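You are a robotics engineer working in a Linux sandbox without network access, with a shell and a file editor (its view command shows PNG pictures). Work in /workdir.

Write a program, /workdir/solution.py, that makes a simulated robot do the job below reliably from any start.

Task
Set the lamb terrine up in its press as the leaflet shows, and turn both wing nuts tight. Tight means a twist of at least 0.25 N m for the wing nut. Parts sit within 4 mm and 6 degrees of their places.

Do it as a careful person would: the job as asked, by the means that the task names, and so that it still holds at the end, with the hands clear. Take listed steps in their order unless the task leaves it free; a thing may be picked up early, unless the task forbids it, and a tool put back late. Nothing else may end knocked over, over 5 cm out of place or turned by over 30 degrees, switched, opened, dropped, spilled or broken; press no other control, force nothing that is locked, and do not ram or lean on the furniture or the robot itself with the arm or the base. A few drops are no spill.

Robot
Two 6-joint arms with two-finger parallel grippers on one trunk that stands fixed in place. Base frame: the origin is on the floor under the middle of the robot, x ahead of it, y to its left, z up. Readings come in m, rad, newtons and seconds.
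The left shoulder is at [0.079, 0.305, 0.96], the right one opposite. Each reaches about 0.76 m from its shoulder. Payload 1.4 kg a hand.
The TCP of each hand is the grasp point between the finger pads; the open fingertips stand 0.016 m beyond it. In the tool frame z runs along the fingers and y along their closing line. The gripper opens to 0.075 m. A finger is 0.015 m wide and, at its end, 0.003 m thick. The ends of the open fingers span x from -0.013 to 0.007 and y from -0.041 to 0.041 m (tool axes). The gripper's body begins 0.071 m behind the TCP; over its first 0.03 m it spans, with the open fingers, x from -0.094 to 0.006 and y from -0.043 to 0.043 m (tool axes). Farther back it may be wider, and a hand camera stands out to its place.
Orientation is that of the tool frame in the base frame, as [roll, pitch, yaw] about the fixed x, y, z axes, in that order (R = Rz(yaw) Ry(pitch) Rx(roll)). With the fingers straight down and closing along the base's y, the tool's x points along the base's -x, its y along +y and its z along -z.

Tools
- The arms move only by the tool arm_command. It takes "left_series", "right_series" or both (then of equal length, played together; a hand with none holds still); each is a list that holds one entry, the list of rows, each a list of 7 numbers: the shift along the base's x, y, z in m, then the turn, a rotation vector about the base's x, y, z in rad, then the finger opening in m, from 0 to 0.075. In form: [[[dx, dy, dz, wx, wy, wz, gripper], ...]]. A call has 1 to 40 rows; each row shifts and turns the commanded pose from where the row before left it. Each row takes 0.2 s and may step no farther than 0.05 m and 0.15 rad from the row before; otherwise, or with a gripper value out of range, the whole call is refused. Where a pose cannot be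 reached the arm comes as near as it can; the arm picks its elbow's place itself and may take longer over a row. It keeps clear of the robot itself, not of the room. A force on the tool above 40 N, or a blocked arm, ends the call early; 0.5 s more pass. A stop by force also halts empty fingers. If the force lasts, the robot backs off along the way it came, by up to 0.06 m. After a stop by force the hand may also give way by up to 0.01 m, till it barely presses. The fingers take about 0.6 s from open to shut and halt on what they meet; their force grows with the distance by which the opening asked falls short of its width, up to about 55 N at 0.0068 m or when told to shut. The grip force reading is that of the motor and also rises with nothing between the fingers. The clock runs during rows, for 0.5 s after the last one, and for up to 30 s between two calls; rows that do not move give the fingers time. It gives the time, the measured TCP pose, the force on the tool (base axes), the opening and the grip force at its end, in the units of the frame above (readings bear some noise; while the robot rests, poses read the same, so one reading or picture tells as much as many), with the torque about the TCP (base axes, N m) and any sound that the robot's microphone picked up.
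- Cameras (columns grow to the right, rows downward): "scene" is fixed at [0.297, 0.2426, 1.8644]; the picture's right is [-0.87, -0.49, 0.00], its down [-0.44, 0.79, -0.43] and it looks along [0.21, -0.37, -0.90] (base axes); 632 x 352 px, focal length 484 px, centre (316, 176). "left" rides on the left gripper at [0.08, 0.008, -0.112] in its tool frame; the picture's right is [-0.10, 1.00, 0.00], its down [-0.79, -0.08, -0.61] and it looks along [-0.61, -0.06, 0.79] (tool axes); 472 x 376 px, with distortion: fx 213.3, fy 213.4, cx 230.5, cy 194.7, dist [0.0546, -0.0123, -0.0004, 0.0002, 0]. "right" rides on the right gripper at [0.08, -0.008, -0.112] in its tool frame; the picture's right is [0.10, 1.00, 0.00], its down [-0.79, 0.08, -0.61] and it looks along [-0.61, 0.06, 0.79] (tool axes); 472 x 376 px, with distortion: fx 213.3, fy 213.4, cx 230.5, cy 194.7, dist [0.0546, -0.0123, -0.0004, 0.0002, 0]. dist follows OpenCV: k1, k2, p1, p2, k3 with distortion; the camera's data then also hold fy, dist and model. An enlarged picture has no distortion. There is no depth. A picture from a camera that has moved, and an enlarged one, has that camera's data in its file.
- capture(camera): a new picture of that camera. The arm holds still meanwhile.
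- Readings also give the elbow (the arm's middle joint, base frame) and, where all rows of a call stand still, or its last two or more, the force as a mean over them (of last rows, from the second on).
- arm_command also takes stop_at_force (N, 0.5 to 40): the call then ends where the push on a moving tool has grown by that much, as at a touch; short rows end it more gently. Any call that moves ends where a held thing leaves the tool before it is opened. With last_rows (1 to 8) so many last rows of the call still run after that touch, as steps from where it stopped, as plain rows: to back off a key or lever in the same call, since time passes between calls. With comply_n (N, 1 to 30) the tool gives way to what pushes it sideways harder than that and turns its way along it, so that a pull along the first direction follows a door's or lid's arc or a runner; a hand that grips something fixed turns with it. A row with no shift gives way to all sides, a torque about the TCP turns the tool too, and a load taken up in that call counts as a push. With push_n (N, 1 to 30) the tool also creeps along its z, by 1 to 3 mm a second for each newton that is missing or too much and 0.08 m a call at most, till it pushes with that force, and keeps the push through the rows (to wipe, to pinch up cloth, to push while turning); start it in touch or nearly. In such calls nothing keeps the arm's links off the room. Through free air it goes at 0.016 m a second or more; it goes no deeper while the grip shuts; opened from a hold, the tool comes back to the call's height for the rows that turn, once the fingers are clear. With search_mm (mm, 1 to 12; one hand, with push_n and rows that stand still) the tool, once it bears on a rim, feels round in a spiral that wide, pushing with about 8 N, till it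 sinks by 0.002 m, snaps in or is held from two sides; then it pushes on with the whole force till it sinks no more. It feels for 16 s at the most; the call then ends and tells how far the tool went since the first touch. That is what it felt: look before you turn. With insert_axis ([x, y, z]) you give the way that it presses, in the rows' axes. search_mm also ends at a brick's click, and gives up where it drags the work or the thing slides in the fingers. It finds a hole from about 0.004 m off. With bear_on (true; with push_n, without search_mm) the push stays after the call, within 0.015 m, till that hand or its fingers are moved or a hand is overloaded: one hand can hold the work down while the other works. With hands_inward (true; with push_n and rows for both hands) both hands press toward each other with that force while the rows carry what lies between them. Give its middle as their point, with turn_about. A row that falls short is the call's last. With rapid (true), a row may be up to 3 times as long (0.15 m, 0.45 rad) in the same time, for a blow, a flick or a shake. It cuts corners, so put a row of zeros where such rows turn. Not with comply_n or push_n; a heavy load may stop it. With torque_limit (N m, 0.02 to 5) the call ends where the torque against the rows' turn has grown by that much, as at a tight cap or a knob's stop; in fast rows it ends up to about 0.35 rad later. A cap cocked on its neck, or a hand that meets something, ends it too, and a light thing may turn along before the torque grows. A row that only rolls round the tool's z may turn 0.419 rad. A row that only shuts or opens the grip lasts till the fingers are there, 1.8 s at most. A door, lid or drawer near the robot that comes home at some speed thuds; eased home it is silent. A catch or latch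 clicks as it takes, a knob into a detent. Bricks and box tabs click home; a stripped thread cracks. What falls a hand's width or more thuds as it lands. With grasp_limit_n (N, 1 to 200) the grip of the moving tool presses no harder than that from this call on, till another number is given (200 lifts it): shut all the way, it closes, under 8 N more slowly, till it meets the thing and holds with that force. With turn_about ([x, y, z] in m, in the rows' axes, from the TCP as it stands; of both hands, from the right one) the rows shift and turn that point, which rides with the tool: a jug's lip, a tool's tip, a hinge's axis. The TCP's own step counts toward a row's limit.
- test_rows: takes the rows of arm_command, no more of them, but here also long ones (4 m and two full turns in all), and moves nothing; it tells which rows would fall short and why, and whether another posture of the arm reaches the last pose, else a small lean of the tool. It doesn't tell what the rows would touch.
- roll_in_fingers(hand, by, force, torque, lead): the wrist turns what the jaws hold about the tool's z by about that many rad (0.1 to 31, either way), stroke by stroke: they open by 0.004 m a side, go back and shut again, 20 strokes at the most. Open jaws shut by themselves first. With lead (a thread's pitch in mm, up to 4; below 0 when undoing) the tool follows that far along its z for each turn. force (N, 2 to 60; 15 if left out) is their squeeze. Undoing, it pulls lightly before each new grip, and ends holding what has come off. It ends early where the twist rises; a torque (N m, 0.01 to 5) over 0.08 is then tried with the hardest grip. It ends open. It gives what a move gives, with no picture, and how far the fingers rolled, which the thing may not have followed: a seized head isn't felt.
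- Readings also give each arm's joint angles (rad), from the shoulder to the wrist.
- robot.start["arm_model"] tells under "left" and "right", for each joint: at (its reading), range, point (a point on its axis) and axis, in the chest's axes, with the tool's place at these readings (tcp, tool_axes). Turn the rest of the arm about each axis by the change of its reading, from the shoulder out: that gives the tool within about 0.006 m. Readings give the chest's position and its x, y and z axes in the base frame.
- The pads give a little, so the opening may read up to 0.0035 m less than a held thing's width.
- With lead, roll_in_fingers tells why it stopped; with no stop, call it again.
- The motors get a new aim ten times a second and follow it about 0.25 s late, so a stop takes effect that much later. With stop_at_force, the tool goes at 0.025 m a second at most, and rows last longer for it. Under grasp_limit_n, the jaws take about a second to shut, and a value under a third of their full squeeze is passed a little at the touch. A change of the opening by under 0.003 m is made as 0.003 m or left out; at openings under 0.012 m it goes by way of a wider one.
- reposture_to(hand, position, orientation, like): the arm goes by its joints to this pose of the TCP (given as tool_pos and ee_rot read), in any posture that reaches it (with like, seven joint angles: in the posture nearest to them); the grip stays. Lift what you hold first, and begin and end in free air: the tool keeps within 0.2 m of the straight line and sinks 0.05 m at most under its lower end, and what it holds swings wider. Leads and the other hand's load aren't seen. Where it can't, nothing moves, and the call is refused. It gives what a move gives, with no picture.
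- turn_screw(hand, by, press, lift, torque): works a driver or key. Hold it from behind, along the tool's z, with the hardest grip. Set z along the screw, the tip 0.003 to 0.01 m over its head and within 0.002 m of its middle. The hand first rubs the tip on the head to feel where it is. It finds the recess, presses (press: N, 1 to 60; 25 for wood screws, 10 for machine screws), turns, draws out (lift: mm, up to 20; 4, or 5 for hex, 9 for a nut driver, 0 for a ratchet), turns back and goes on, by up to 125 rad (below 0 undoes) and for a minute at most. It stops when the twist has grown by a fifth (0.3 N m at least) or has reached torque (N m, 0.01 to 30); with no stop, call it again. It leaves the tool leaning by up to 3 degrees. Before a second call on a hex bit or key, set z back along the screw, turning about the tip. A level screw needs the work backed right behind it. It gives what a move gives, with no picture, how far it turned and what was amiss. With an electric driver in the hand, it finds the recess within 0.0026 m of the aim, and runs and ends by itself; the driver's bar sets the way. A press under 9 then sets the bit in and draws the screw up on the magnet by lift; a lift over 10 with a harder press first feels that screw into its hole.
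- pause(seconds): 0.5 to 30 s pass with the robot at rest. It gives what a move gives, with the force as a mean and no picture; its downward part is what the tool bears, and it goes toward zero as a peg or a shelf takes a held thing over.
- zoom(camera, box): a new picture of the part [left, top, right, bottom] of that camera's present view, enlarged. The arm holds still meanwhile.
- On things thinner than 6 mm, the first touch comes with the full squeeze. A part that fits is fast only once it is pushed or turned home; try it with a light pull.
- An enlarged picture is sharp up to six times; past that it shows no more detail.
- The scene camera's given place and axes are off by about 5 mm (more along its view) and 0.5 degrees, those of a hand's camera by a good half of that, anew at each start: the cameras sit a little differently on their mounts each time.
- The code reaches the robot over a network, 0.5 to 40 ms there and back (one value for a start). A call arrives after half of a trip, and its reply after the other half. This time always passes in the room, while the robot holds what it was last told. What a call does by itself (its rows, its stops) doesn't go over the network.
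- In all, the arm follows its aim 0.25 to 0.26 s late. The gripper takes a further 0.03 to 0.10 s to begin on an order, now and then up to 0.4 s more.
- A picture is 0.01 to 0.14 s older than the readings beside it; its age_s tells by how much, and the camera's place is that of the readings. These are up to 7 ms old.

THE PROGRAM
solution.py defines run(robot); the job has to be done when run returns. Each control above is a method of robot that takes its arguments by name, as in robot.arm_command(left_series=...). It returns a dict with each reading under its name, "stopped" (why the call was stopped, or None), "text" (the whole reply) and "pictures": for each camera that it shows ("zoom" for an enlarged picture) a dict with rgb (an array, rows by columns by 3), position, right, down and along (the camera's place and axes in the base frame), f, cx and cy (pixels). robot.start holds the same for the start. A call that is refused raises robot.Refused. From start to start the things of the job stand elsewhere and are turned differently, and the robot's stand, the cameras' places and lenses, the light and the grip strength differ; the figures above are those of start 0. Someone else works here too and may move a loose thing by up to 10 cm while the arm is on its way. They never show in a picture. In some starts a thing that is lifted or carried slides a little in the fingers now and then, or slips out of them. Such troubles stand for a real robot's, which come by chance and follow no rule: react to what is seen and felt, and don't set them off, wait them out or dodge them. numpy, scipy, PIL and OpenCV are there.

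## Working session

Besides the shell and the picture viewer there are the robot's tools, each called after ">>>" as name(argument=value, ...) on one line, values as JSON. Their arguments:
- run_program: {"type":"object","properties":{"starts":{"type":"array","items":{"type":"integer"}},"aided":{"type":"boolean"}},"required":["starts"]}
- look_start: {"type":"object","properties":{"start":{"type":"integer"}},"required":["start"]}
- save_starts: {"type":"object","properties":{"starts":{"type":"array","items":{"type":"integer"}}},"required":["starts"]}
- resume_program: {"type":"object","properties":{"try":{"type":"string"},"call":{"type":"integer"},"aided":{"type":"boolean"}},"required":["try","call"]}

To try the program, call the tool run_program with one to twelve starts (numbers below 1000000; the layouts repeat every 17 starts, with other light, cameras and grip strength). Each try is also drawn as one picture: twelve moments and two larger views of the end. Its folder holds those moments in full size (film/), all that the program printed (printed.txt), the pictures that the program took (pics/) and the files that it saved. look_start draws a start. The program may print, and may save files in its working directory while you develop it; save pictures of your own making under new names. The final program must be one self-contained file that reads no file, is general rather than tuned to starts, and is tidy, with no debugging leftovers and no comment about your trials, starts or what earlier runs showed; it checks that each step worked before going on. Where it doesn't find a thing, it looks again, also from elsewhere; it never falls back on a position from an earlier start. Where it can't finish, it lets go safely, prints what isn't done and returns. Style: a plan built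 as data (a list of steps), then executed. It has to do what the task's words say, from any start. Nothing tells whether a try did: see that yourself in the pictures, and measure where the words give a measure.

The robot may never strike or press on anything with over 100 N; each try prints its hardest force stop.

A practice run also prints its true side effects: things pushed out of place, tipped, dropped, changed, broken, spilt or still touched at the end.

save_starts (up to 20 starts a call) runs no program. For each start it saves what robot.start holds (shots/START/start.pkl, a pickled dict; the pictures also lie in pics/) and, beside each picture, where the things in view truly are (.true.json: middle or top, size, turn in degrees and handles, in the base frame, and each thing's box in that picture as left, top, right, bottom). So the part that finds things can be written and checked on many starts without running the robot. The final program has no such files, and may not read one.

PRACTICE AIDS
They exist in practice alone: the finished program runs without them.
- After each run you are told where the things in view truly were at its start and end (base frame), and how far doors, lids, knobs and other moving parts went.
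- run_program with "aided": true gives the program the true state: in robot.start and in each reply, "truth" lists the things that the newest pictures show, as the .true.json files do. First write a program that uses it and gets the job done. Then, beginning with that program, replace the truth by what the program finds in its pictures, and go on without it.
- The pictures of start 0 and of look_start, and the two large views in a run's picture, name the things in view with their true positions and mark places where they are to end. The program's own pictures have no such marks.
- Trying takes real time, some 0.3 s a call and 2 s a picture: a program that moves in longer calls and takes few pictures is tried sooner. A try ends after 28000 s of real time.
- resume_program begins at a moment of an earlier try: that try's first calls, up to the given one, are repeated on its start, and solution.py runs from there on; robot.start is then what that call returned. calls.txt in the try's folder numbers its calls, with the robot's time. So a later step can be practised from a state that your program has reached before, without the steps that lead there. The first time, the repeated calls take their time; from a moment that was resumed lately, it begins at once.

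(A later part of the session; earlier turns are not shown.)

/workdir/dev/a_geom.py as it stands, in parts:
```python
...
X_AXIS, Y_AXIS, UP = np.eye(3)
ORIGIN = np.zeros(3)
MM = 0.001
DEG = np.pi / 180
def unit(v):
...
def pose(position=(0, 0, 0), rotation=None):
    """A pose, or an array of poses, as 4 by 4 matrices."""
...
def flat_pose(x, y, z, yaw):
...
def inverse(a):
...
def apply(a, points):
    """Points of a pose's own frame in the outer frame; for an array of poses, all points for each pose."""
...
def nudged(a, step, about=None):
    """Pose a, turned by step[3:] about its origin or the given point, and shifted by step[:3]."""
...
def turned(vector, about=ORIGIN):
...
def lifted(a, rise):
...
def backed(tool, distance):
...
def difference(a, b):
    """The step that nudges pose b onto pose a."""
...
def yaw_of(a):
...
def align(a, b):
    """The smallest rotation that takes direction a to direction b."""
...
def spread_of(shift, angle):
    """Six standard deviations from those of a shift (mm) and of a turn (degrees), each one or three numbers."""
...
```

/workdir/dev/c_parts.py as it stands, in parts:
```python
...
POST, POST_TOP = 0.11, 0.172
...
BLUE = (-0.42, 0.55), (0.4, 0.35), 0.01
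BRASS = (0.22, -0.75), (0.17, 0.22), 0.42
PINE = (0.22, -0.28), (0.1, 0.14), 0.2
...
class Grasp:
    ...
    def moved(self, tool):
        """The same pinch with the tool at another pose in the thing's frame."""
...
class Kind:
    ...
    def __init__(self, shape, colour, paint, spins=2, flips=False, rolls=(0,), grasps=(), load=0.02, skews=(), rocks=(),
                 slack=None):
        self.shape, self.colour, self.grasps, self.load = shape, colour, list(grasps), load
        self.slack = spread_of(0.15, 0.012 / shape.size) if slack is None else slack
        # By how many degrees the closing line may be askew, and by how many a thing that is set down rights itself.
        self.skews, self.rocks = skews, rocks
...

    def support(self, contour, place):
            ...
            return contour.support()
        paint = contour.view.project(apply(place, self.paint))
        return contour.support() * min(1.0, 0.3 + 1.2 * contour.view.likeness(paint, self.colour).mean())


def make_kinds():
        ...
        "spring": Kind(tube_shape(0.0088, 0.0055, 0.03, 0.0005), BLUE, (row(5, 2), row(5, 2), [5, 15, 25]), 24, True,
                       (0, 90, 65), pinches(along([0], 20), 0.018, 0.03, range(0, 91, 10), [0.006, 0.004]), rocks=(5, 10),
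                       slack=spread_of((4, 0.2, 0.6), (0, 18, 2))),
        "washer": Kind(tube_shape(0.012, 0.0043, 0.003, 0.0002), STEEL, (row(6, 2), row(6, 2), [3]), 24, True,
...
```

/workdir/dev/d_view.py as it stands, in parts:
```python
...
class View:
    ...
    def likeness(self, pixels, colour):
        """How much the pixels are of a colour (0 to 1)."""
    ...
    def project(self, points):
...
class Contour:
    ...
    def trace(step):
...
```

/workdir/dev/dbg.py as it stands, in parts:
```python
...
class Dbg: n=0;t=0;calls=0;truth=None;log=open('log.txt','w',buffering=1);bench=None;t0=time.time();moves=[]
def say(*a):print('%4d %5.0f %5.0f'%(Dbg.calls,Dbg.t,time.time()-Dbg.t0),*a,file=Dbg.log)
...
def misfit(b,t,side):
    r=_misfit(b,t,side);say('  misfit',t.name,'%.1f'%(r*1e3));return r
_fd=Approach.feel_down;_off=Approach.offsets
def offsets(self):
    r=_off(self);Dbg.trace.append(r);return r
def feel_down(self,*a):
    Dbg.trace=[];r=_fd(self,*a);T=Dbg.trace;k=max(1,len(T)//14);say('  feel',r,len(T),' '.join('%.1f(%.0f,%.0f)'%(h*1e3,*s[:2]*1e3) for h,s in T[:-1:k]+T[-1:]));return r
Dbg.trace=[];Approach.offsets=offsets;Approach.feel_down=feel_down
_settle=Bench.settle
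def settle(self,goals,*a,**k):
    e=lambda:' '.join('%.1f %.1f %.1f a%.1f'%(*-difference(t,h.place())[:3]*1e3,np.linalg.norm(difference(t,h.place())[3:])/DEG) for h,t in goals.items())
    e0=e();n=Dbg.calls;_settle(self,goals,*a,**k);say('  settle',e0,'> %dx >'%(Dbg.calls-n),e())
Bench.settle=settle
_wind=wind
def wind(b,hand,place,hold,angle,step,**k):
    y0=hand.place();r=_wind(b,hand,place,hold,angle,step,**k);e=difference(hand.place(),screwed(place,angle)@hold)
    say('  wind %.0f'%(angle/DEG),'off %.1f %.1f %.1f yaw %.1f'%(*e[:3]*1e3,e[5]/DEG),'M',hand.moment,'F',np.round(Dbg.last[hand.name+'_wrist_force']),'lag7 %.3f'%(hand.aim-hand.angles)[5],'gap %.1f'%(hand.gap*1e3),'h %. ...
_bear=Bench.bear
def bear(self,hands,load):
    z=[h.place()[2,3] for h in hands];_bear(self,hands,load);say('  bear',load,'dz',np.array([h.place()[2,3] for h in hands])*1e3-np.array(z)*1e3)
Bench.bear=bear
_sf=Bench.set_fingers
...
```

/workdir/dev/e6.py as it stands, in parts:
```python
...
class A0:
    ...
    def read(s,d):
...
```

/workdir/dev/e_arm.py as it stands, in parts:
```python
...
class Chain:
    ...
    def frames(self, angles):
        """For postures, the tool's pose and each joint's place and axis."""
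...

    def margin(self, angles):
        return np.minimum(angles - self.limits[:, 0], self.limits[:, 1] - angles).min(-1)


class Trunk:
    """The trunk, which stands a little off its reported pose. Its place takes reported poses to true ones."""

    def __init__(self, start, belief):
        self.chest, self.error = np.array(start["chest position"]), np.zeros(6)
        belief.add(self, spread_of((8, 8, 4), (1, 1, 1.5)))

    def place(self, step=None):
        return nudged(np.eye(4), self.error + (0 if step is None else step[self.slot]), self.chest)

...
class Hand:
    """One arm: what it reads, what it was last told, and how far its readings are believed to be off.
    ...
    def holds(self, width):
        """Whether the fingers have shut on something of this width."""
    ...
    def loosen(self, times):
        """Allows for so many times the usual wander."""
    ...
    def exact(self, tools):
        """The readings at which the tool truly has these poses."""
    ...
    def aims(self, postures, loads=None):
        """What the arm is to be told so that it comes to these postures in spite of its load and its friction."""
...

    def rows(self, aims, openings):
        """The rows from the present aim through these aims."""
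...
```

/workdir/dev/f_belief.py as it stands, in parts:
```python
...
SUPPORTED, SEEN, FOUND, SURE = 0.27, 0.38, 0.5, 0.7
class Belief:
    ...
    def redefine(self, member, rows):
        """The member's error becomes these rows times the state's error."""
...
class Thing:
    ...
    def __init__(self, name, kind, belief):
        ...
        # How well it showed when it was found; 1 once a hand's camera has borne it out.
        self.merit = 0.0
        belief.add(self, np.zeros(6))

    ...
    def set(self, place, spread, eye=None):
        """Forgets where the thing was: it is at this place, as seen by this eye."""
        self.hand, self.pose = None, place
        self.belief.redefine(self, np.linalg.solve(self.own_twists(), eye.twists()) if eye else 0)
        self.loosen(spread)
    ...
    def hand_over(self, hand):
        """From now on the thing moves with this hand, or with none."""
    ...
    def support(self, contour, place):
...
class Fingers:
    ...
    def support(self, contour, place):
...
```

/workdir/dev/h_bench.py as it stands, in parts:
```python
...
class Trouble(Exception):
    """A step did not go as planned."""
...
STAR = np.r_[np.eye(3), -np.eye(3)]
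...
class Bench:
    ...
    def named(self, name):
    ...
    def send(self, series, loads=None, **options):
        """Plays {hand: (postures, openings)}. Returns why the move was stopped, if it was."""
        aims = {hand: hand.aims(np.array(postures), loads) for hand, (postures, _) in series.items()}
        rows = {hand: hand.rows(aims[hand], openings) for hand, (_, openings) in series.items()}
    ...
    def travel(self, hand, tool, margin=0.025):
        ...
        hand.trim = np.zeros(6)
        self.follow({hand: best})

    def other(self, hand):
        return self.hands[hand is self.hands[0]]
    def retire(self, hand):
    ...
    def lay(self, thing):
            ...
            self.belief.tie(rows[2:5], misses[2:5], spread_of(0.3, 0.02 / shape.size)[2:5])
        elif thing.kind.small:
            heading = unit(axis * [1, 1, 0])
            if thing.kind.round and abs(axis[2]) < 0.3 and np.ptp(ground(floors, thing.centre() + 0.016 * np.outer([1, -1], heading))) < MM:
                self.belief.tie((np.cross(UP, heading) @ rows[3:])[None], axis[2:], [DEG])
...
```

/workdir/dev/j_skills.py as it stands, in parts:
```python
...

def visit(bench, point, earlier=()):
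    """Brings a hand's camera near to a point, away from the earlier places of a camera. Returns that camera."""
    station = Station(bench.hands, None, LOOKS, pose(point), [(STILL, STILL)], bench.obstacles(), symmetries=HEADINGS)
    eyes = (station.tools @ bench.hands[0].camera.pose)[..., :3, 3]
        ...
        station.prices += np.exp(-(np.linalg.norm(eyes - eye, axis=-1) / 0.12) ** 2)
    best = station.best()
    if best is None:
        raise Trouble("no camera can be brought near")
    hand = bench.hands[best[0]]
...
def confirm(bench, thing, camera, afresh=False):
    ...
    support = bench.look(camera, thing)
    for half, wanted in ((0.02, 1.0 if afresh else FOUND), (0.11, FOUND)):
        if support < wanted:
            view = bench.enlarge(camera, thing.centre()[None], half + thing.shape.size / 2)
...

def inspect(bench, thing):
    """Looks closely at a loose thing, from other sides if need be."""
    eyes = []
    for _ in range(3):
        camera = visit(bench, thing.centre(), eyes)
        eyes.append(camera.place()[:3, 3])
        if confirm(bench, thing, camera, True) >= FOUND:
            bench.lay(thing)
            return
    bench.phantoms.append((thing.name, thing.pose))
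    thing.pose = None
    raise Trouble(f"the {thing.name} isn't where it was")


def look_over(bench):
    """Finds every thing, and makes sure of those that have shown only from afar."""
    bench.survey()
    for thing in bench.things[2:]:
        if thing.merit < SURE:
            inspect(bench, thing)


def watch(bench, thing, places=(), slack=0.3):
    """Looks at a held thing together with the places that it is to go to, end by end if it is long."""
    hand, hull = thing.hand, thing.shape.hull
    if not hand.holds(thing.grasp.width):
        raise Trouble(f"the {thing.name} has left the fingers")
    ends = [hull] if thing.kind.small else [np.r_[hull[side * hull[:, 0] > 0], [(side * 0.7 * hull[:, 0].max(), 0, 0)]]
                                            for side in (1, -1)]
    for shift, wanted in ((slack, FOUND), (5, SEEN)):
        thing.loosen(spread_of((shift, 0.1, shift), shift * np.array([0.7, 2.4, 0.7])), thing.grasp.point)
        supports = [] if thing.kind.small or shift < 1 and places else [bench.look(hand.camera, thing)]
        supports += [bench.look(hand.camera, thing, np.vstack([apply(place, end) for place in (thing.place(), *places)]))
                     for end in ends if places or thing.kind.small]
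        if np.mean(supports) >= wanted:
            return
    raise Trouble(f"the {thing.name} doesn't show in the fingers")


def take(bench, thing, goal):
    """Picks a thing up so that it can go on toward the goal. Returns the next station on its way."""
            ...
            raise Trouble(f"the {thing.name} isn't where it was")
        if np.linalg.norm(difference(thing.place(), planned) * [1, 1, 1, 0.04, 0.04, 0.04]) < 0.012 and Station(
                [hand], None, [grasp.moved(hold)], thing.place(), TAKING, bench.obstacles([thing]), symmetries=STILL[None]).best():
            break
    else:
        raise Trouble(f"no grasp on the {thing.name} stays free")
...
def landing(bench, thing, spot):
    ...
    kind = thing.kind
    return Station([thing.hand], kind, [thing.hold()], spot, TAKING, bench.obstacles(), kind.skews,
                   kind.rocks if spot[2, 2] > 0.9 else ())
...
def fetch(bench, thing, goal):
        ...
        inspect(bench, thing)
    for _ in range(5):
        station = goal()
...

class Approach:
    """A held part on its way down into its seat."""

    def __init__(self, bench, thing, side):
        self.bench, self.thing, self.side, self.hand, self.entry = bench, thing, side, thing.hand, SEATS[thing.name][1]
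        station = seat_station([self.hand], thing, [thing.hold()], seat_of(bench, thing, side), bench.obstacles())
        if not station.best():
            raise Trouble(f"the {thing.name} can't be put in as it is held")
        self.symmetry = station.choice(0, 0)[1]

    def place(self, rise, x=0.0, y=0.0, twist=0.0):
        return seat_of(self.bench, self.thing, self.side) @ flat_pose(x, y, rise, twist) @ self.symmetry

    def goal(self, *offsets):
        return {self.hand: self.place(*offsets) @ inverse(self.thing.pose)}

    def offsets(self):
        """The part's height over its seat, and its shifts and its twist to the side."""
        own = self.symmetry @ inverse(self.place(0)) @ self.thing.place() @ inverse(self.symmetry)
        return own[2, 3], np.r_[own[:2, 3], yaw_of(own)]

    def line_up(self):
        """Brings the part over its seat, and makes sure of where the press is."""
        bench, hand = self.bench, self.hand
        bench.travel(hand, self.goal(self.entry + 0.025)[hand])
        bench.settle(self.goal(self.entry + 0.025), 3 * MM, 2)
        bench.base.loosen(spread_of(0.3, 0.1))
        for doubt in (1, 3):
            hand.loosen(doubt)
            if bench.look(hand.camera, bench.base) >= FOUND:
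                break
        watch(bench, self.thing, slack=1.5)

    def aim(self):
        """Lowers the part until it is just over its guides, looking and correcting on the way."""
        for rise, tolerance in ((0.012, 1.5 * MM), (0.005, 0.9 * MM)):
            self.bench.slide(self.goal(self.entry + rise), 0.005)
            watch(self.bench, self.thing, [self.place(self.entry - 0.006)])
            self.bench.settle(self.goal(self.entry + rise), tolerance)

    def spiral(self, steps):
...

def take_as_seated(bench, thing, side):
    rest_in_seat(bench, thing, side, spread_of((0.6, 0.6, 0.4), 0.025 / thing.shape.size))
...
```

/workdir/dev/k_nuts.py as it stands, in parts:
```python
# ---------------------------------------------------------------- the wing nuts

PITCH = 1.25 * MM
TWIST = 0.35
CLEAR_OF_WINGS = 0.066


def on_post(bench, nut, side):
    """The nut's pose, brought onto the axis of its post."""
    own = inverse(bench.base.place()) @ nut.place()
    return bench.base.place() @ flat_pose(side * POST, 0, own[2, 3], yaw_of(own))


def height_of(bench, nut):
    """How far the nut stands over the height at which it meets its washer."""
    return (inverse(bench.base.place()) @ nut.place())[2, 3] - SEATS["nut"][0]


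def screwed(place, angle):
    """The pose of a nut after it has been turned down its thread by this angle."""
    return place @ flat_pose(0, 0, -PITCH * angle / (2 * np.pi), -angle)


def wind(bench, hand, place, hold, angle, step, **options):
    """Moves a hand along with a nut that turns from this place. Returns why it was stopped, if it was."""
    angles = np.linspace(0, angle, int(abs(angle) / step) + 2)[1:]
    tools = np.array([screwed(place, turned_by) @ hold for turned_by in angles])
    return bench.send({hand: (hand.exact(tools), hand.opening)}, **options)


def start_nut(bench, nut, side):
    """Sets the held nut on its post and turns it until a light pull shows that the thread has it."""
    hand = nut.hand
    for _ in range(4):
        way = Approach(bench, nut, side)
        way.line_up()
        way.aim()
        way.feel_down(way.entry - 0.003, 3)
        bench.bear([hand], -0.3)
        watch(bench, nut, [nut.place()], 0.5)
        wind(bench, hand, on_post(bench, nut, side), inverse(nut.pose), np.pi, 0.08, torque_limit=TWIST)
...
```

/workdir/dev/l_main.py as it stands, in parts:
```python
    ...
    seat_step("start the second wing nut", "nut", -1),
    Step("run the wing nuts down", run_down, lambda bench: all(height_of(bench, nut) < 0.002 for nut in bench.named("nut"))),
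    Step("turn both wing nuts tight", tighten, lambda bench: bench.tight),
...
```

```bash
cd /workdir/dev; cp -r /workdir/dev /tmp/dev_ctx8; cat sub.py; cat a_geom.py | sed -n 1,119p | grep -n "^def \|^[A-Z].* = " ; cat > /tmp/ed.py <<'E'
exec(open('sub.py').read())
sub('e_arm.py','''    def margin(self, angles):
        return np.minimum(angles - self.limits[:, 0], self.limits[:, 1] - angles).min(-1)
''','''    def margin(self, angles):
        return np.minimum(angles - self.limits[:, 0], self.limits[:, 1] - angles).min(-1)

    def within_limits(self, angles):
        """The postures with no joint at its end; the tool keeps its point and gives up some of its lean."""
        point = self.tool(angles)[:, :3, 3]
        for _ in range(3):
            angles = np.clip(angles, *(self.limits + [0.008, -0.008]).T)
            tool, places, axes = self.frames(angles)
            levers = np.cross(axes, tool[:, None, :3, 3] - places)[:, :3]
            angles[:, :3] += ((point - tool[:, :3, 3])[:, None] @ np.linalg.pinv(levers, 0.03))[:, 0]
        return angles
''','''    def rows(self, aims, openings):''','''    def recover_aim(self):
        """A call that ends early does not always say so; an arm in free air then lags far behind its aim."""
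        needed = self.aims(self.angles)
        if self.load < 0.15 and np.linalg.norm(difference(*self.chain.tool([self.aim, needed]))[:3]) > 0.008:
            self.aim = self.aim + 0.6 * (needed - self.aim)

    def rows(self, aims, openings):''')
sub('h_bench.py','aims = {hand: hand.aims(np.array(postures), loads) for','aims = {hand: hand.chain.within_limits(hand.aims(np.array(postures), loads)) for',
'''        self.follow({hand: best})
''','''        self.follow({hand: best})
        hand.recover_aim()
''')
sub('c_parts.py','BRASS = (0.22, -0.75), (0.17, 0.22), 0.42','BRASS = (0.31, -0.9), (0.17, 0.22), 0.6',
'''                 slack=None):
        self.shape, self.colour, self.grasps, self.load = shape, colour, list(grasps), load
        self.slack = spread_of(0.15, 0.012 / shape.size) if slack is None else slack
''','''                 ragged=False):
        self.shape, self.colour, self.grasps, self.load = shape, colour, list(grasps), load
        # A ragged thing follows its shape only roughly, so one view leaves its distance and its tilt open.
        self.ragged = ragged
        self.slack = spread_of((4, 0.2, 0.6), (0, 18, 2)) if ragged else spread_of(0.15, 0.012 / shape.size)
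''','''        paint = contour.view.project(apply(place, self.paint))
        return contour.support() * min(1.0, 0.3 + 1.2 * contour.view.likeness(paint, self.colour).mean())
''','''        likeness = contour.view.likeness(contour.view.project(apply(place, self.paint)), self.colour).mean()
        close = contour.view.f * MM > 4 * place[2, 3]
        if close and self.ragged:
            return min(1.0, contour.support() * (0.3 + likeness))
        return contour.support() * min(1.0, (0.75 if close else 0.3) + 1.2 * likeness)
''',''' rocks=(5, 10),
                       slack=spread_of((4, 0.2, 0.6), (0, 18, 2))),''',''' rocks=(5, 10), ragged=True),''')
sub('f_belief.py','''        self.merit = 0.0
''','''        self.merit, self.inspected = 0.0, False
''','''        self.hand, self.pose = None, place
        self.belief.redefine(self, np''','''        self.hand, self.pose, self.inspected = None, place, False
        self.belief.redefine(self, np''')
sub('j_skills.py','''def visit(bench, point, earlier=()):
    """Brings a hand's camera near to a point, away from the earlier places of a camera. Returns that camera."""
''','''def visit(bench, point, earlier, across=None):
    """Brings a hand's camera near to a point, away from earlier eyes and well out of a plane. Returns that camera."""
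''','''    best = station.best()
    if best is None:
        raise Trouble("no camera''','''    if across is not None:
        station.prices -= 3 * np.minimum(np.abs(unit(eyes - point) @ across), 0.75)
    best = station.best()
    if best is None:
        raise Trouble("no camera''',
'''    for half, wanted in ((0.02, 1.0 if afresh else FOUND), (0.11, FOUND)):
''','''    enough = SEEN if thing.kind.ragged and not afresh else FOUND
    for half, wanted in ((0.02, 1.0 if afresh else enough), (0.11, enough)):
''')
cut('j_skills.py','def inspect(bench, thing):','def look_over','''def inspect(bench, thing):
    """Looks closely at a loose thing, from other sides if need be. A ragged one is where two views cross."""
    eyes, first, plane = [], None, None
    for _ in range(3 + thing.kind.ragged):
        camera = visit(bench, thing.centre(), eyes, plane)
        eyes.append(camera.place()[:3, 3])
        if confirm(bench, thing, camera, True) < FOUND:
            continue
        sight = eyes[-1], unit(thing.centre() - eyes[-1]), thing.place()[:3, 2]
        if thing.kind.ragged:
            place = first and crossing(thing, first, sight)
            if place is None:
                first, plane = sight, unit(np.cross(*sight[1:]))
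                continue
            thing.set(place, spread_of(1.5, 3), camera)
        bench.lay(thing)
        thing.inspected = True
        return
    bench.phantoms.append((thing.name, thing.pose))
    thing.pose = None
    raise Trouble(f"the {thing.name} isn't where it was")


def crossing(thing, *sights):
    """The pose of a round thing from two sights, each an eye, a ray and the axis as it seemed; None if they disagree.

    A sight tells well in which plane with its ray the axis lies, and roughly at which angle, but not to which side."""
    eyes, rays, axes = map(np.array, zip(*sights))
    lengths = np.linalg.lstsq(rays.T * [1, -1], eyes[1] - eyes[0], rcond=None)[0]
    points = eyes + rays * lengths[:, None]
    trials = unit(thing.belief.random.normal(size=(40000, 3)))
    angles, seemed = np.arccos(np.abs(trials @ rays.T)), np.arccos(np.abs(np.sum(axes * rays, 1)))
    misses = np.sum((trials @ np.cross(rays, axes).T / (2.5 * DEG)) ** 2 + ((angles - seemed) / (14 * DEG)) ** 2, 1)
    if misses.min() > 8 or np.linalg.norm(points[1] - points[0]) > 0.008:
        return None
    axis = trials[misses.argmin()]
    return pose(points[1], align(UP, axis * np.sign(axis[2]))) @ pose(-thing.shape.middle)


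''')
sub('j_skills.py','''    for _ in range(4):
        hand, grasp, tool, onward = route(bench, thing, goal)
''','''    thing.inspected = False
    for _ in range(4):
        if thing.kind.small and not thing.inspected:
            inspect(bench, thing)
        hand, grasp, tool, onward = route(bench, thing, goal)
''','''        if np.linalg.norm(difference(thing.place(), planned) * [1, 1, 1, 0.04, 0.04, 0.04]) < 0.012 and Station(
                [hand], None, [grasp.moved(hold)], thing.place(), TAKING, bench.obstacles([thing]), symmetries=STILL[None]).best():
            break
''','''        moved = np.linalg.norm(difference(thing.place(), planned) * [1, 1, 1, 0.04, 0.04, 0.04]) > 0.012
        if not moved and (thing.inspected or not thing.kind.ragged) and Station(
                [hand], None, [grasp.moved(hold)], thing.place(), TAKING, bench.obstacles([thing]), symmetries=STILL[None]).best():
            break
''','''    if thing.kind.small:
        inspect(bench, thing)
    for _ in range(5):''','''    for _ in range(5):''',
'''    return Station([thing.hand], kind, [thing.hold()], spot, TAKING,''','''    return Station([thing.hand], kind, [thing.hold()], lifted(spot, 0.003), TAKING,''')
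cut('j_skills.py','class Approach:','def take_as_seated','''class Approach:
    """A held part on its way down into its seat."""

    def __init__(self, bench, thing, side):
        self.bench, self.thing, self.side, self.hand, self.entry = bench, thing, side, thing.hand, SEATS[thing.name][1]
        station = seat_station([self.hand], thing, [thing.hold()], seat_of(bench, thing, side), bench.obstacles())
        if not station.best():
            raise Trouble(f"the {thing.name} can't be put in as it is held")
        # The error is how far a touch has shown the part to be believed off, in the frame of its seat.
        self.symmetry, self.error = station.choice(0, 0)[1], ORIGIN

    def seat(self):
        return seat_of(self.bench, self.thing, self.side) @ pose(self.error)

    def place(self, rise, x=0.0, y=0.0, twist=0.0):
        return self.seat() @ flat_pose(x, y, rise, twist) @ self.symmetry

    def tool(self, *offsets):
        return self.place(*offsets) @ inverse(self.thing.pose)

    def goal(self, *offsets):
        return {self.hand: self.tool(*offsets)}

    def offsets(self):
        """The part's height over its seat, and its shifts and its twist to the side."""
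        own = inverse(self.seat()) @ self.thing.place() @ inverse(self.symmetry)
        return own[2, 3], np.r_[own[:2, 3], yaw_of(own)]

    def sight(self):
        """The direction from the part to the hand's camera, and the level ones along it and across it."""
        sight = unit(self.seat()[:3, :3].T @ (self.hand.camera.place()[:3, 3] - self.thing.centre()))
        return sight, unit(sight * [1, 1, 0]), unit(np.cross(UP, sight))

    def line_up(self):
        """Brings the part over its seat, and makes sure of where the press is."""
        bench, hand = self.bench, self.hand
        bench.travel(hand, self.tool(self.entry + 0.025))
        bench.settle(self.goal(self.entry + 0.025), 3 * MM, 2)
        bench.base.loosen(spread_of(0.3, 0.1))
        for doubt in (1, 3):
            hand.loosen(doubt)
            if bench.look(hand.camera, bench.base) >= FOUND:
                break
        watch(bench, self.thing, slack=1.5)

    def aim(self):
        """Lowers the part until it is just over its guides, looking and correcting on the way."""
        self.error, self.hand.trim = ORIGIN, self.hand.trim * (self.thing.kind.load > 0.15)
        for rise, tolerance in ((0.012, 1.5 * MM), (0.005, 0.9 * MM)):
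            self.bench.slide(self.goal(self.entry + rise), 0.005)
            watch(self.bench, self.thing, [self.place(self.entry - 0.006)])
            self.bench.settle(self.goal(self.entry + rise), tolerance)
        if self.thing.kind.small and not self.thing.kind.ragged:
            self.touch()

    def touch(self):
        """Sets the part on the end of its post, off to one side. The height tells the error along the line of sight."""
        sight, _, across = self.sight()
        self.bench.slide(self.goal(self.entry + 0.005, *0.004 * across[:2]), 0.005)
        self.bench.slide(self.goal(self.entry - PRESS, *0.004 * across[:2]), 0.003)
        excess = self.offsets()[0] - self.entry
        if excess > -0.003:
            self.error = excess * np.r_[sight[:2] / max(sight[2], 0.45), 1]
        self.bench.slide(self.goal(self.entry + 0.005), 0.005)
        self.bench.settle(self.goal(self.entry + 0.004), 0.9 * MM)

    def spiral(self, steps):
        """The shifts and the twist after so many steps of a search, which is widest along the camera's line of sight."""
        radius = np.sqrt(SPIRAL * steps * MM / np.pi)
        angle = 2 * np.pi * radius / SPIRAL
        _, along, across = self.sight()
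        shift = 1.2 * np.cos(angle) * along + 0.7 * np.sin(angle) * across
        return radius * np.r_[shift[:2], 0 if self.thing.kind.small else 1.4 * np.sin(1.6 * angle) / self.thing.shape.size]

    def step(self, tools):
        """Plays a row for each of these tool poses. Returns the part's offsets."""
        stopped = self.bench.send({self.hand: (self.hand.exact(np.array(tools)), self.hand.opening)})
        if stopped:
            raise Trouble(f"the {self.thing.name} is stuck: {stopped}")
        return self.offsets()

    def feel_in(self, depth):
        """Lowers the part to this height in small steps, and slides it round in a spiral wherever it bears on a rim."""
        hand, height = self.hand, self.offsets()[0]
        told, level, centre, searched = height, height, np.zeros(3), 0
        while height > depth and searched < 36:
            told -= 0.0013
            if told < height - PRESS:
                told, searched = height - PRESS, searched + 1
            wanted = centre + self.spiral(searched)
            height, aside = self.step([self.tool(told, *wanted)])
            miss = hand.exact(self.tool(height, *wanted)) - hand.exact(self.tool(height, *aside))
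            hand.trim = np.clip(hand.trim + 0.6 * miss, -0.07, 0.07)
            if height < level - 0.002:
                level, centre, searched = height, aside if searched > 2 else centre, 0
        return height <= depth

    def slide_down(self, depth, hops):
        """Lowers the part along its guides; where it catches, it is lifted a little and set down a little otherwise."""
        height, aside = self.offsets()
        told, self.hand.trim = height - PRESS / 2, self.hand.trim * (self.thing.kind.load > 0.15)
        while height > depth:
            told -= 0.004
            if told > height - 2 * PRESS:
                height = self.step([self.tool(told, *aside)])[0]
                continue
            if not hops:
                return False
            told, hops = height - PRESS, hops - 1
            jog = self.bench.belief.random.normal(size=6) * spread_of((2.2, 2.2, 0), 0.1 / self.thing.shape.size)
            height, aside = self.step([nudged(self.tool(rise, *aside), jog, self.thing.centre())
                                       for rise in [height + 0.005] * 3 + [height - 0.002, told]])
        return True


def insert(bench, thing, side):
    """Lowers the held part into its seat and lets it go there."""
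    way = Approach(bench, thing, side)
    guided = max(way.entry - 0.006, 0.0018)

    def goes_in():
        way.aim()
        way.feel_in(guided)
        watch(bench, thing, [thing.place()], 0.8)
        return way.offsets()[0] < guided + (0.002 if way.entry > 0.01 else 0.0005)

    way.line_up()
    if not (any(goes_in() for _ in range(4)) and way.slide_down(0.009, 25)):
        raise Trouble(f"the {thing.name} doesn't go in")
    way.slide_down(0.002, 3)
    bench.bear([way.hand], -0.1)
    let_go(bench, way.hand)
    if thing.kind.small:
        rest_in_seat(bench, thing, side, spread_of(1, 2))
    if confirm(bench, thing, way.hand.camera) < SEEN or misfit(bench, thing, side) > SITS:
        raise Trouble(f"the {thing.name} doesn't sit in its place")
    take_as_seated(bench, thing, side)


''')
open('k_nuts.py','w').write('''# ---------------------------------------------------------------- the wing nuts

PITCH = 1.25 * MM
TWIST = 0.35
CLEAR_OF_WINGS = 0.066
# A nut is run down to this height over its washer; from there on the two take turns.
NEARLY_DOWN = 0.0018


def on_post(bench, nut, side):
    """The nut's pose, brought onto the axis of its post."""
    own = inverse(bench.base.place()) @ nut.place()
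    return bench.base.place() @ flat_pose(side * POST, 0, own[2, 3], yaw_of(own))


def height_of(bench, nut):
    """How far the nut stands over the height at which it meets its washer."""
    return (inverse(bench.base.place()) @ nut.place())[2, 3] - SEATS["nut"][0]


def screwed(place, angle):
    """The pose of a nut after it has been turned down its thread by this angle."""
    return place @ flat_pose(0, 0, -PITCH * angle / (2 * np.pi), -angle)


def wind(bench, hand, place, hold, angle, step, **options):
    """Moves a hand along with a nut that turns from this place. Returns whether the torque has stopped it."""
    angles = np.linspace(0, angle, int(abs(angle) / step) + 2)[1:]
    tools = np.array([screwed(place, turned_by) @ hold for turned_by in angles])
    stopped = bench.send({hand: (hand.exact(tools), hand.opening)}, **options)
    if stopped and "torque" not in stopped:
        raise Trouble(f"a turn was stopped: {stopped}")
    return bool(stopped)


def look_at_nut(bench, nut, side, camera):
    """Finds the height and the heading of a nut that is on its post."""
    for doubt in (1, 2.5):
        nut.set(on_post(bench, nut, side), spread_of((0.2, 0.2, doubt), (0.7, 0.7, 5 * doubt)), bench.base)
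        if bench.look(camera, nut, nut.centre() + 0.035 * STAR) >= SEEN:
            return
        camera.hand.loosen(2)
    raise Trouble("the nut doesn't show on its post")


def start_nut(bench, nut, side):
    """Sets the held nut on its post and turns it until a light pull shows that the thread has it."""
    hand = nut.hand
    for _ in range(5):
        way = Approach(bench, nut, side)
        way.line_up()
        way.aim()
        way.feel_in(way.entry - 0.002)
        bench.bear([hand], -0.3)
        wind(bench, hand, nut.place(), inverse(nut.pose), np.pi, 0.08, torque_limit=TWIST)
        height = height_of(bench, nut)
        bench.bear([hand], 0.7)
        if height_of(bench, nut) < height + 0.004:
            bench.bear([hand], 0.0)
            let_go(bench, hand)
            look_at_nut(bench, nut, side, hand.camera)
            nut.seat = (side,)
            return
        hand.load = nut.kind.load
        lift(bench, nut)
    raise Trouble("the thread doesn't take the nut")


def turn_nut(bench, nut, strokes, lowest=-1.0):
    """Turns a nut by so many half turns, or until it is down to a height. Returns whether it has come tight."""
    side, = nut.seat
    grasps = [grasp for grasp in nut.kind.grasps if grasp.width > 0.04]
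    station = seat_station(bench.hands, nut, grasps, seat_place(bench.base.place(), "nut", side), bench.obstacles([nut]))
    if not station.best():
        raise Trouble("no hand can turn the nut")
    hand, hold = bench.hands[station.best()[0]], grasps[station.best()[1]].tool
    sweep = station.choice(*station.best())[1] @ turned(UP * -np.pi / 2)

    def swept(place):
        """How far a pose of the nut is turned back from the middle of the wrist's sweep."""
        return yaw_of(inverse(bench.base.place() @ sweep) @ place)

    def nut_near(angle):
        """Of the nut's two like poses, the one that is nearer to this angle of the sweep."""
        place = on_post(bench, nut, side)
        return place @ turned(UP * np.pi * round((angle - swept(place)) / np.pi))

    def look():
        look_at_nut(bench, nut, side, hand.camera)
        return nut_near(swept(hand.place() @ inverse(hold)))

    bench.retire(bench.other(hand))
    bench.set_fingers({hand: CLEAR_OF_WINGS})
    bench.travel(hand, backed(nut_near(0.12) @ hold, HOVER))
    bench.look(hand.camera, bench.base)
    bench.slide({hand: look() @ hold})
    tight = False
    for _ in range(strokes):
        back = swept(nut_near(0.12)) - swept(hand.place() @ inverse(hold))
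        if abs(back) > 0.3:
            wind(bench, hand, screwed(nut_near(0.12), back), hold, -back, 0.14)
        place = look()
        bench.settle({hand: place @ hold}, 1.2 * MM, 2)
        bench.set_fingers({hand: 0})
        if not hand.holds(0.043):
            raise Trouble("the fingers missed the nut's wings")
        nut.hand_over(hand)
        try:
            tight = wind(bench, hand, place, hold, max(swept(place) + np.pi / 2, 0.15), 0.1, torque_limit=TWIST)
        finally:
            nut.hand_over(None)
        bench.bear([hand], 0.0)
        bench.set_fingers({hand: CLEAR_OF_WINGS})
        if tight or height_of(bench, nut) < lowest:
            break
    bench.slide({hand: backed(hand.place(), HOVER)})
    return tight


def high_nuts(bench):
    return [nut for nut in bench.named("nut") if height_of(bench, nut) > NEARLY_DOWN]


def run_down(bench):
    for nut in high_nuts(bench):
        turn_nut(bench, nut, 20, NEARLY_DOWN)


def tighten(bench):
    """Gives the nuts half a turn each, the higher one first, so that the beam stays level, until neither goes on."""
    for _ in range(12):
        if all([turn_nut(bench, nut, 1) for nut in sorted(bench.named("nut"), key=lambda nut: -height_of(bench, nut))]):
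            bench.tight = True
            return
''')
sub('l_main.py','lambda bench: all(height_of(bench, nut) < 0.002 for nut in bench.named("nut"))','lambda bench: not high_nuts(bench)')
cut('dbg.py','_fd=Approach.feel_down','_settle=','''_off=Approach.offsets
def offsets(self):
    r=_off(self);Dbg.trace.append(r);return r
def _tr(name):
    f=getattr(Approach,name)
    def g(self,*a):
        Dbg.trace=[];r=f(self,*a);T=Dbg.trace;k=max(1,len(T)//10);say('  '+name,r if name!='touch' else self.error*1e3,len(T),' '.join('%.1f(%.0f,%.0f)'%(h*1e3,*s[:2]*1e3) for h,s in T[:-1:k]+T[-1:]));return r
    setattr(Approach,name,g)
Dbg.trace=[];Approach.offsets=offsets
for _n in('feel_in','slide_down','touch'):_tr(_n)
_cr=crossing
def crossing(t,*s):
    r=_cr(t,*s);say('  crossing',[np.round(x[2],2) for x in s],'rays %.0f'%np.degrees(np.arccos(s[0][1]@s[1][1])),None if r is None else r[:3,2]);return r
_ra=Hand.recover_aim
def recover_aim(h):
    a=h.aim;_ra(h)
    if a is not h.aim:say('RESYNC',h.name,(a-h.angles)*1e3)
Hand.recover_aim=recover_aim
''')
E
python /tmp/ed.py; cat t1.py; grep -n "def spread_of" -A5 a_geom.py; grep -n "def nudged" -A8 a_geom.py;  grep -n "def align" -A8 a_geom.py
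```

```text
def sub(f,*pairs):
    f='/workdir/dev/'+f;s=open(f).read()
    for a,b in zip(pairs[::2],pairs[1::2]):
        assert s.count(a)==1,(f,a,s.count(a));s=s.replace(a,b)
    open(f,'w').write(s)
def cut(f,a,b,new):
    f='/workdir/dev/'+f;s=open(f).read();i=s.index(a);j=s.index(b,i+1) if b else len(s);open(f,'w').write(s[:i]+new+s[j:])
15:X_AXIS, Y_AXIS, UP = np.eye(3)
16:ORIGIN = np.zeros(3)
17:MM = 0.001
18:DEG = np.pi / 180
21:def unit(v):
26:def skew(v):
30:def turn(vector):
35:def turn_vector(matrix):
39:def pose(position=(0, 0, 0), rotation=None):
47:def flat_pose(x, y, z, yaw):
51:def inverse(a):
56:def apply(a, points):
62:def nudged(a, step, about=None):
68:def turned(vector, about=ORIGIN):
72:def shifted(a, offset):
76:def lifted(a, rise):
80:def backed(tool, distance):
84:def difference(a, b):
89:def yaw_of(a):
93:def tilt_of(a):
97:def wrap(angle, period=2 * np.pi):
101:def twist_about(point, axes=np.eye(3)):
109:def align(a, b):
115:def spread_of(shift, angle):
exec(open('/workdir/dev/lib.py').read())
K=make_kinds();rng=np.random.default_rng(0);ims=[]
for f in sorted(glob.glob('/workdir/runs/0*/survey.pkl'))[int(sys.argv[1]):int(sys.argv[2])]:
    D=pickle.load(open(f,'rb'));t0=time.time();cast=View(*pinhole(D['wide'])).white();v=View(*mosaic(D['wide'],[p for b,p in D['tiles']],4),cast);C=camera_pose(D['wide'])
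    solids=[];got={};line_=''
    for n in STOCK+('spring','nut','washer'):
        extra=len(solids)>=13
        taken=got.get(n,[]) if n!='parts board' else got['mould board']
        p,s=find(K[n],v,C,WORK_AREA,solids[:3],solids,taken,rng,np.arange(-4,5)*.05 if 'board' in n else None)
        if p is None:line_+=f' {n[:3]} NONE';continue
        got.setdefault(n,[]).append(p);solids.append((K[n].shape,p));c=apply(p,K[n].shape.middle)
        tr=[t for t in D['start']['truth']+D['truth'] if TN.get(t['name'])==n or 'board' in n and 'board' in TN.get(t['name'],'')]
        e=min([np.linalg.norm(t['centre']-c) for t in tr]+[1])
        line_+=' %s%s%2.0f'%('|'*(len(solids)==14),n[:3] if e<.022 else n[:3].upper()+'!',s*100)
    print(f[-13:-11],'%.0fs'%(time.time()-t0),line_,flush=True)
115:def spread_of(shift, angle):
116-    """Six standard deviations from those of a shift (mm) and of a turn (degrees), each one or three numbers."""
117-    return np.r_[np.broadcast_to(shift, 3) * MM, np.broadcast_to(angle, 3) * DEG]
118-
119-
62:def nudged(a, step, about=None):
63-    """Pose a, turned by step[3:] about its origin or the given point, and shifted by step[:3]."""
64-    rotation, about = turn(step[3:]), a[:3, 3] if about is None else about
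65-    return pose(about + rotation @ (a[:3, 3] - about) + step[:3], rotation @ a[:3, :3])
66-
67-
68-def turned(vector, about=ORIGIN):
69-    return nudged(np.eye(4), np.r_[ORIGIN, vector], np.asarray(about, float))
70-
109:def align(a, b):
110-    """The smallest rotation that takes direction a to direction b."""
111-    axis = np.cross(a, b)
112-    return turn(unit(axis) * np.arctan2(np.linalg.norm(axis), np.dot(a, b)))
113-
114-
115-def spread_of(shift, angle):
116-    """Six standard deviations from those of a shift (mm) and of a turn (degrees), each one or three numbers."""
117-    return np.r_[np.broadcast_to(shift, 3) * MM, np.broadcast_to(angle, 3) * DEG]
```

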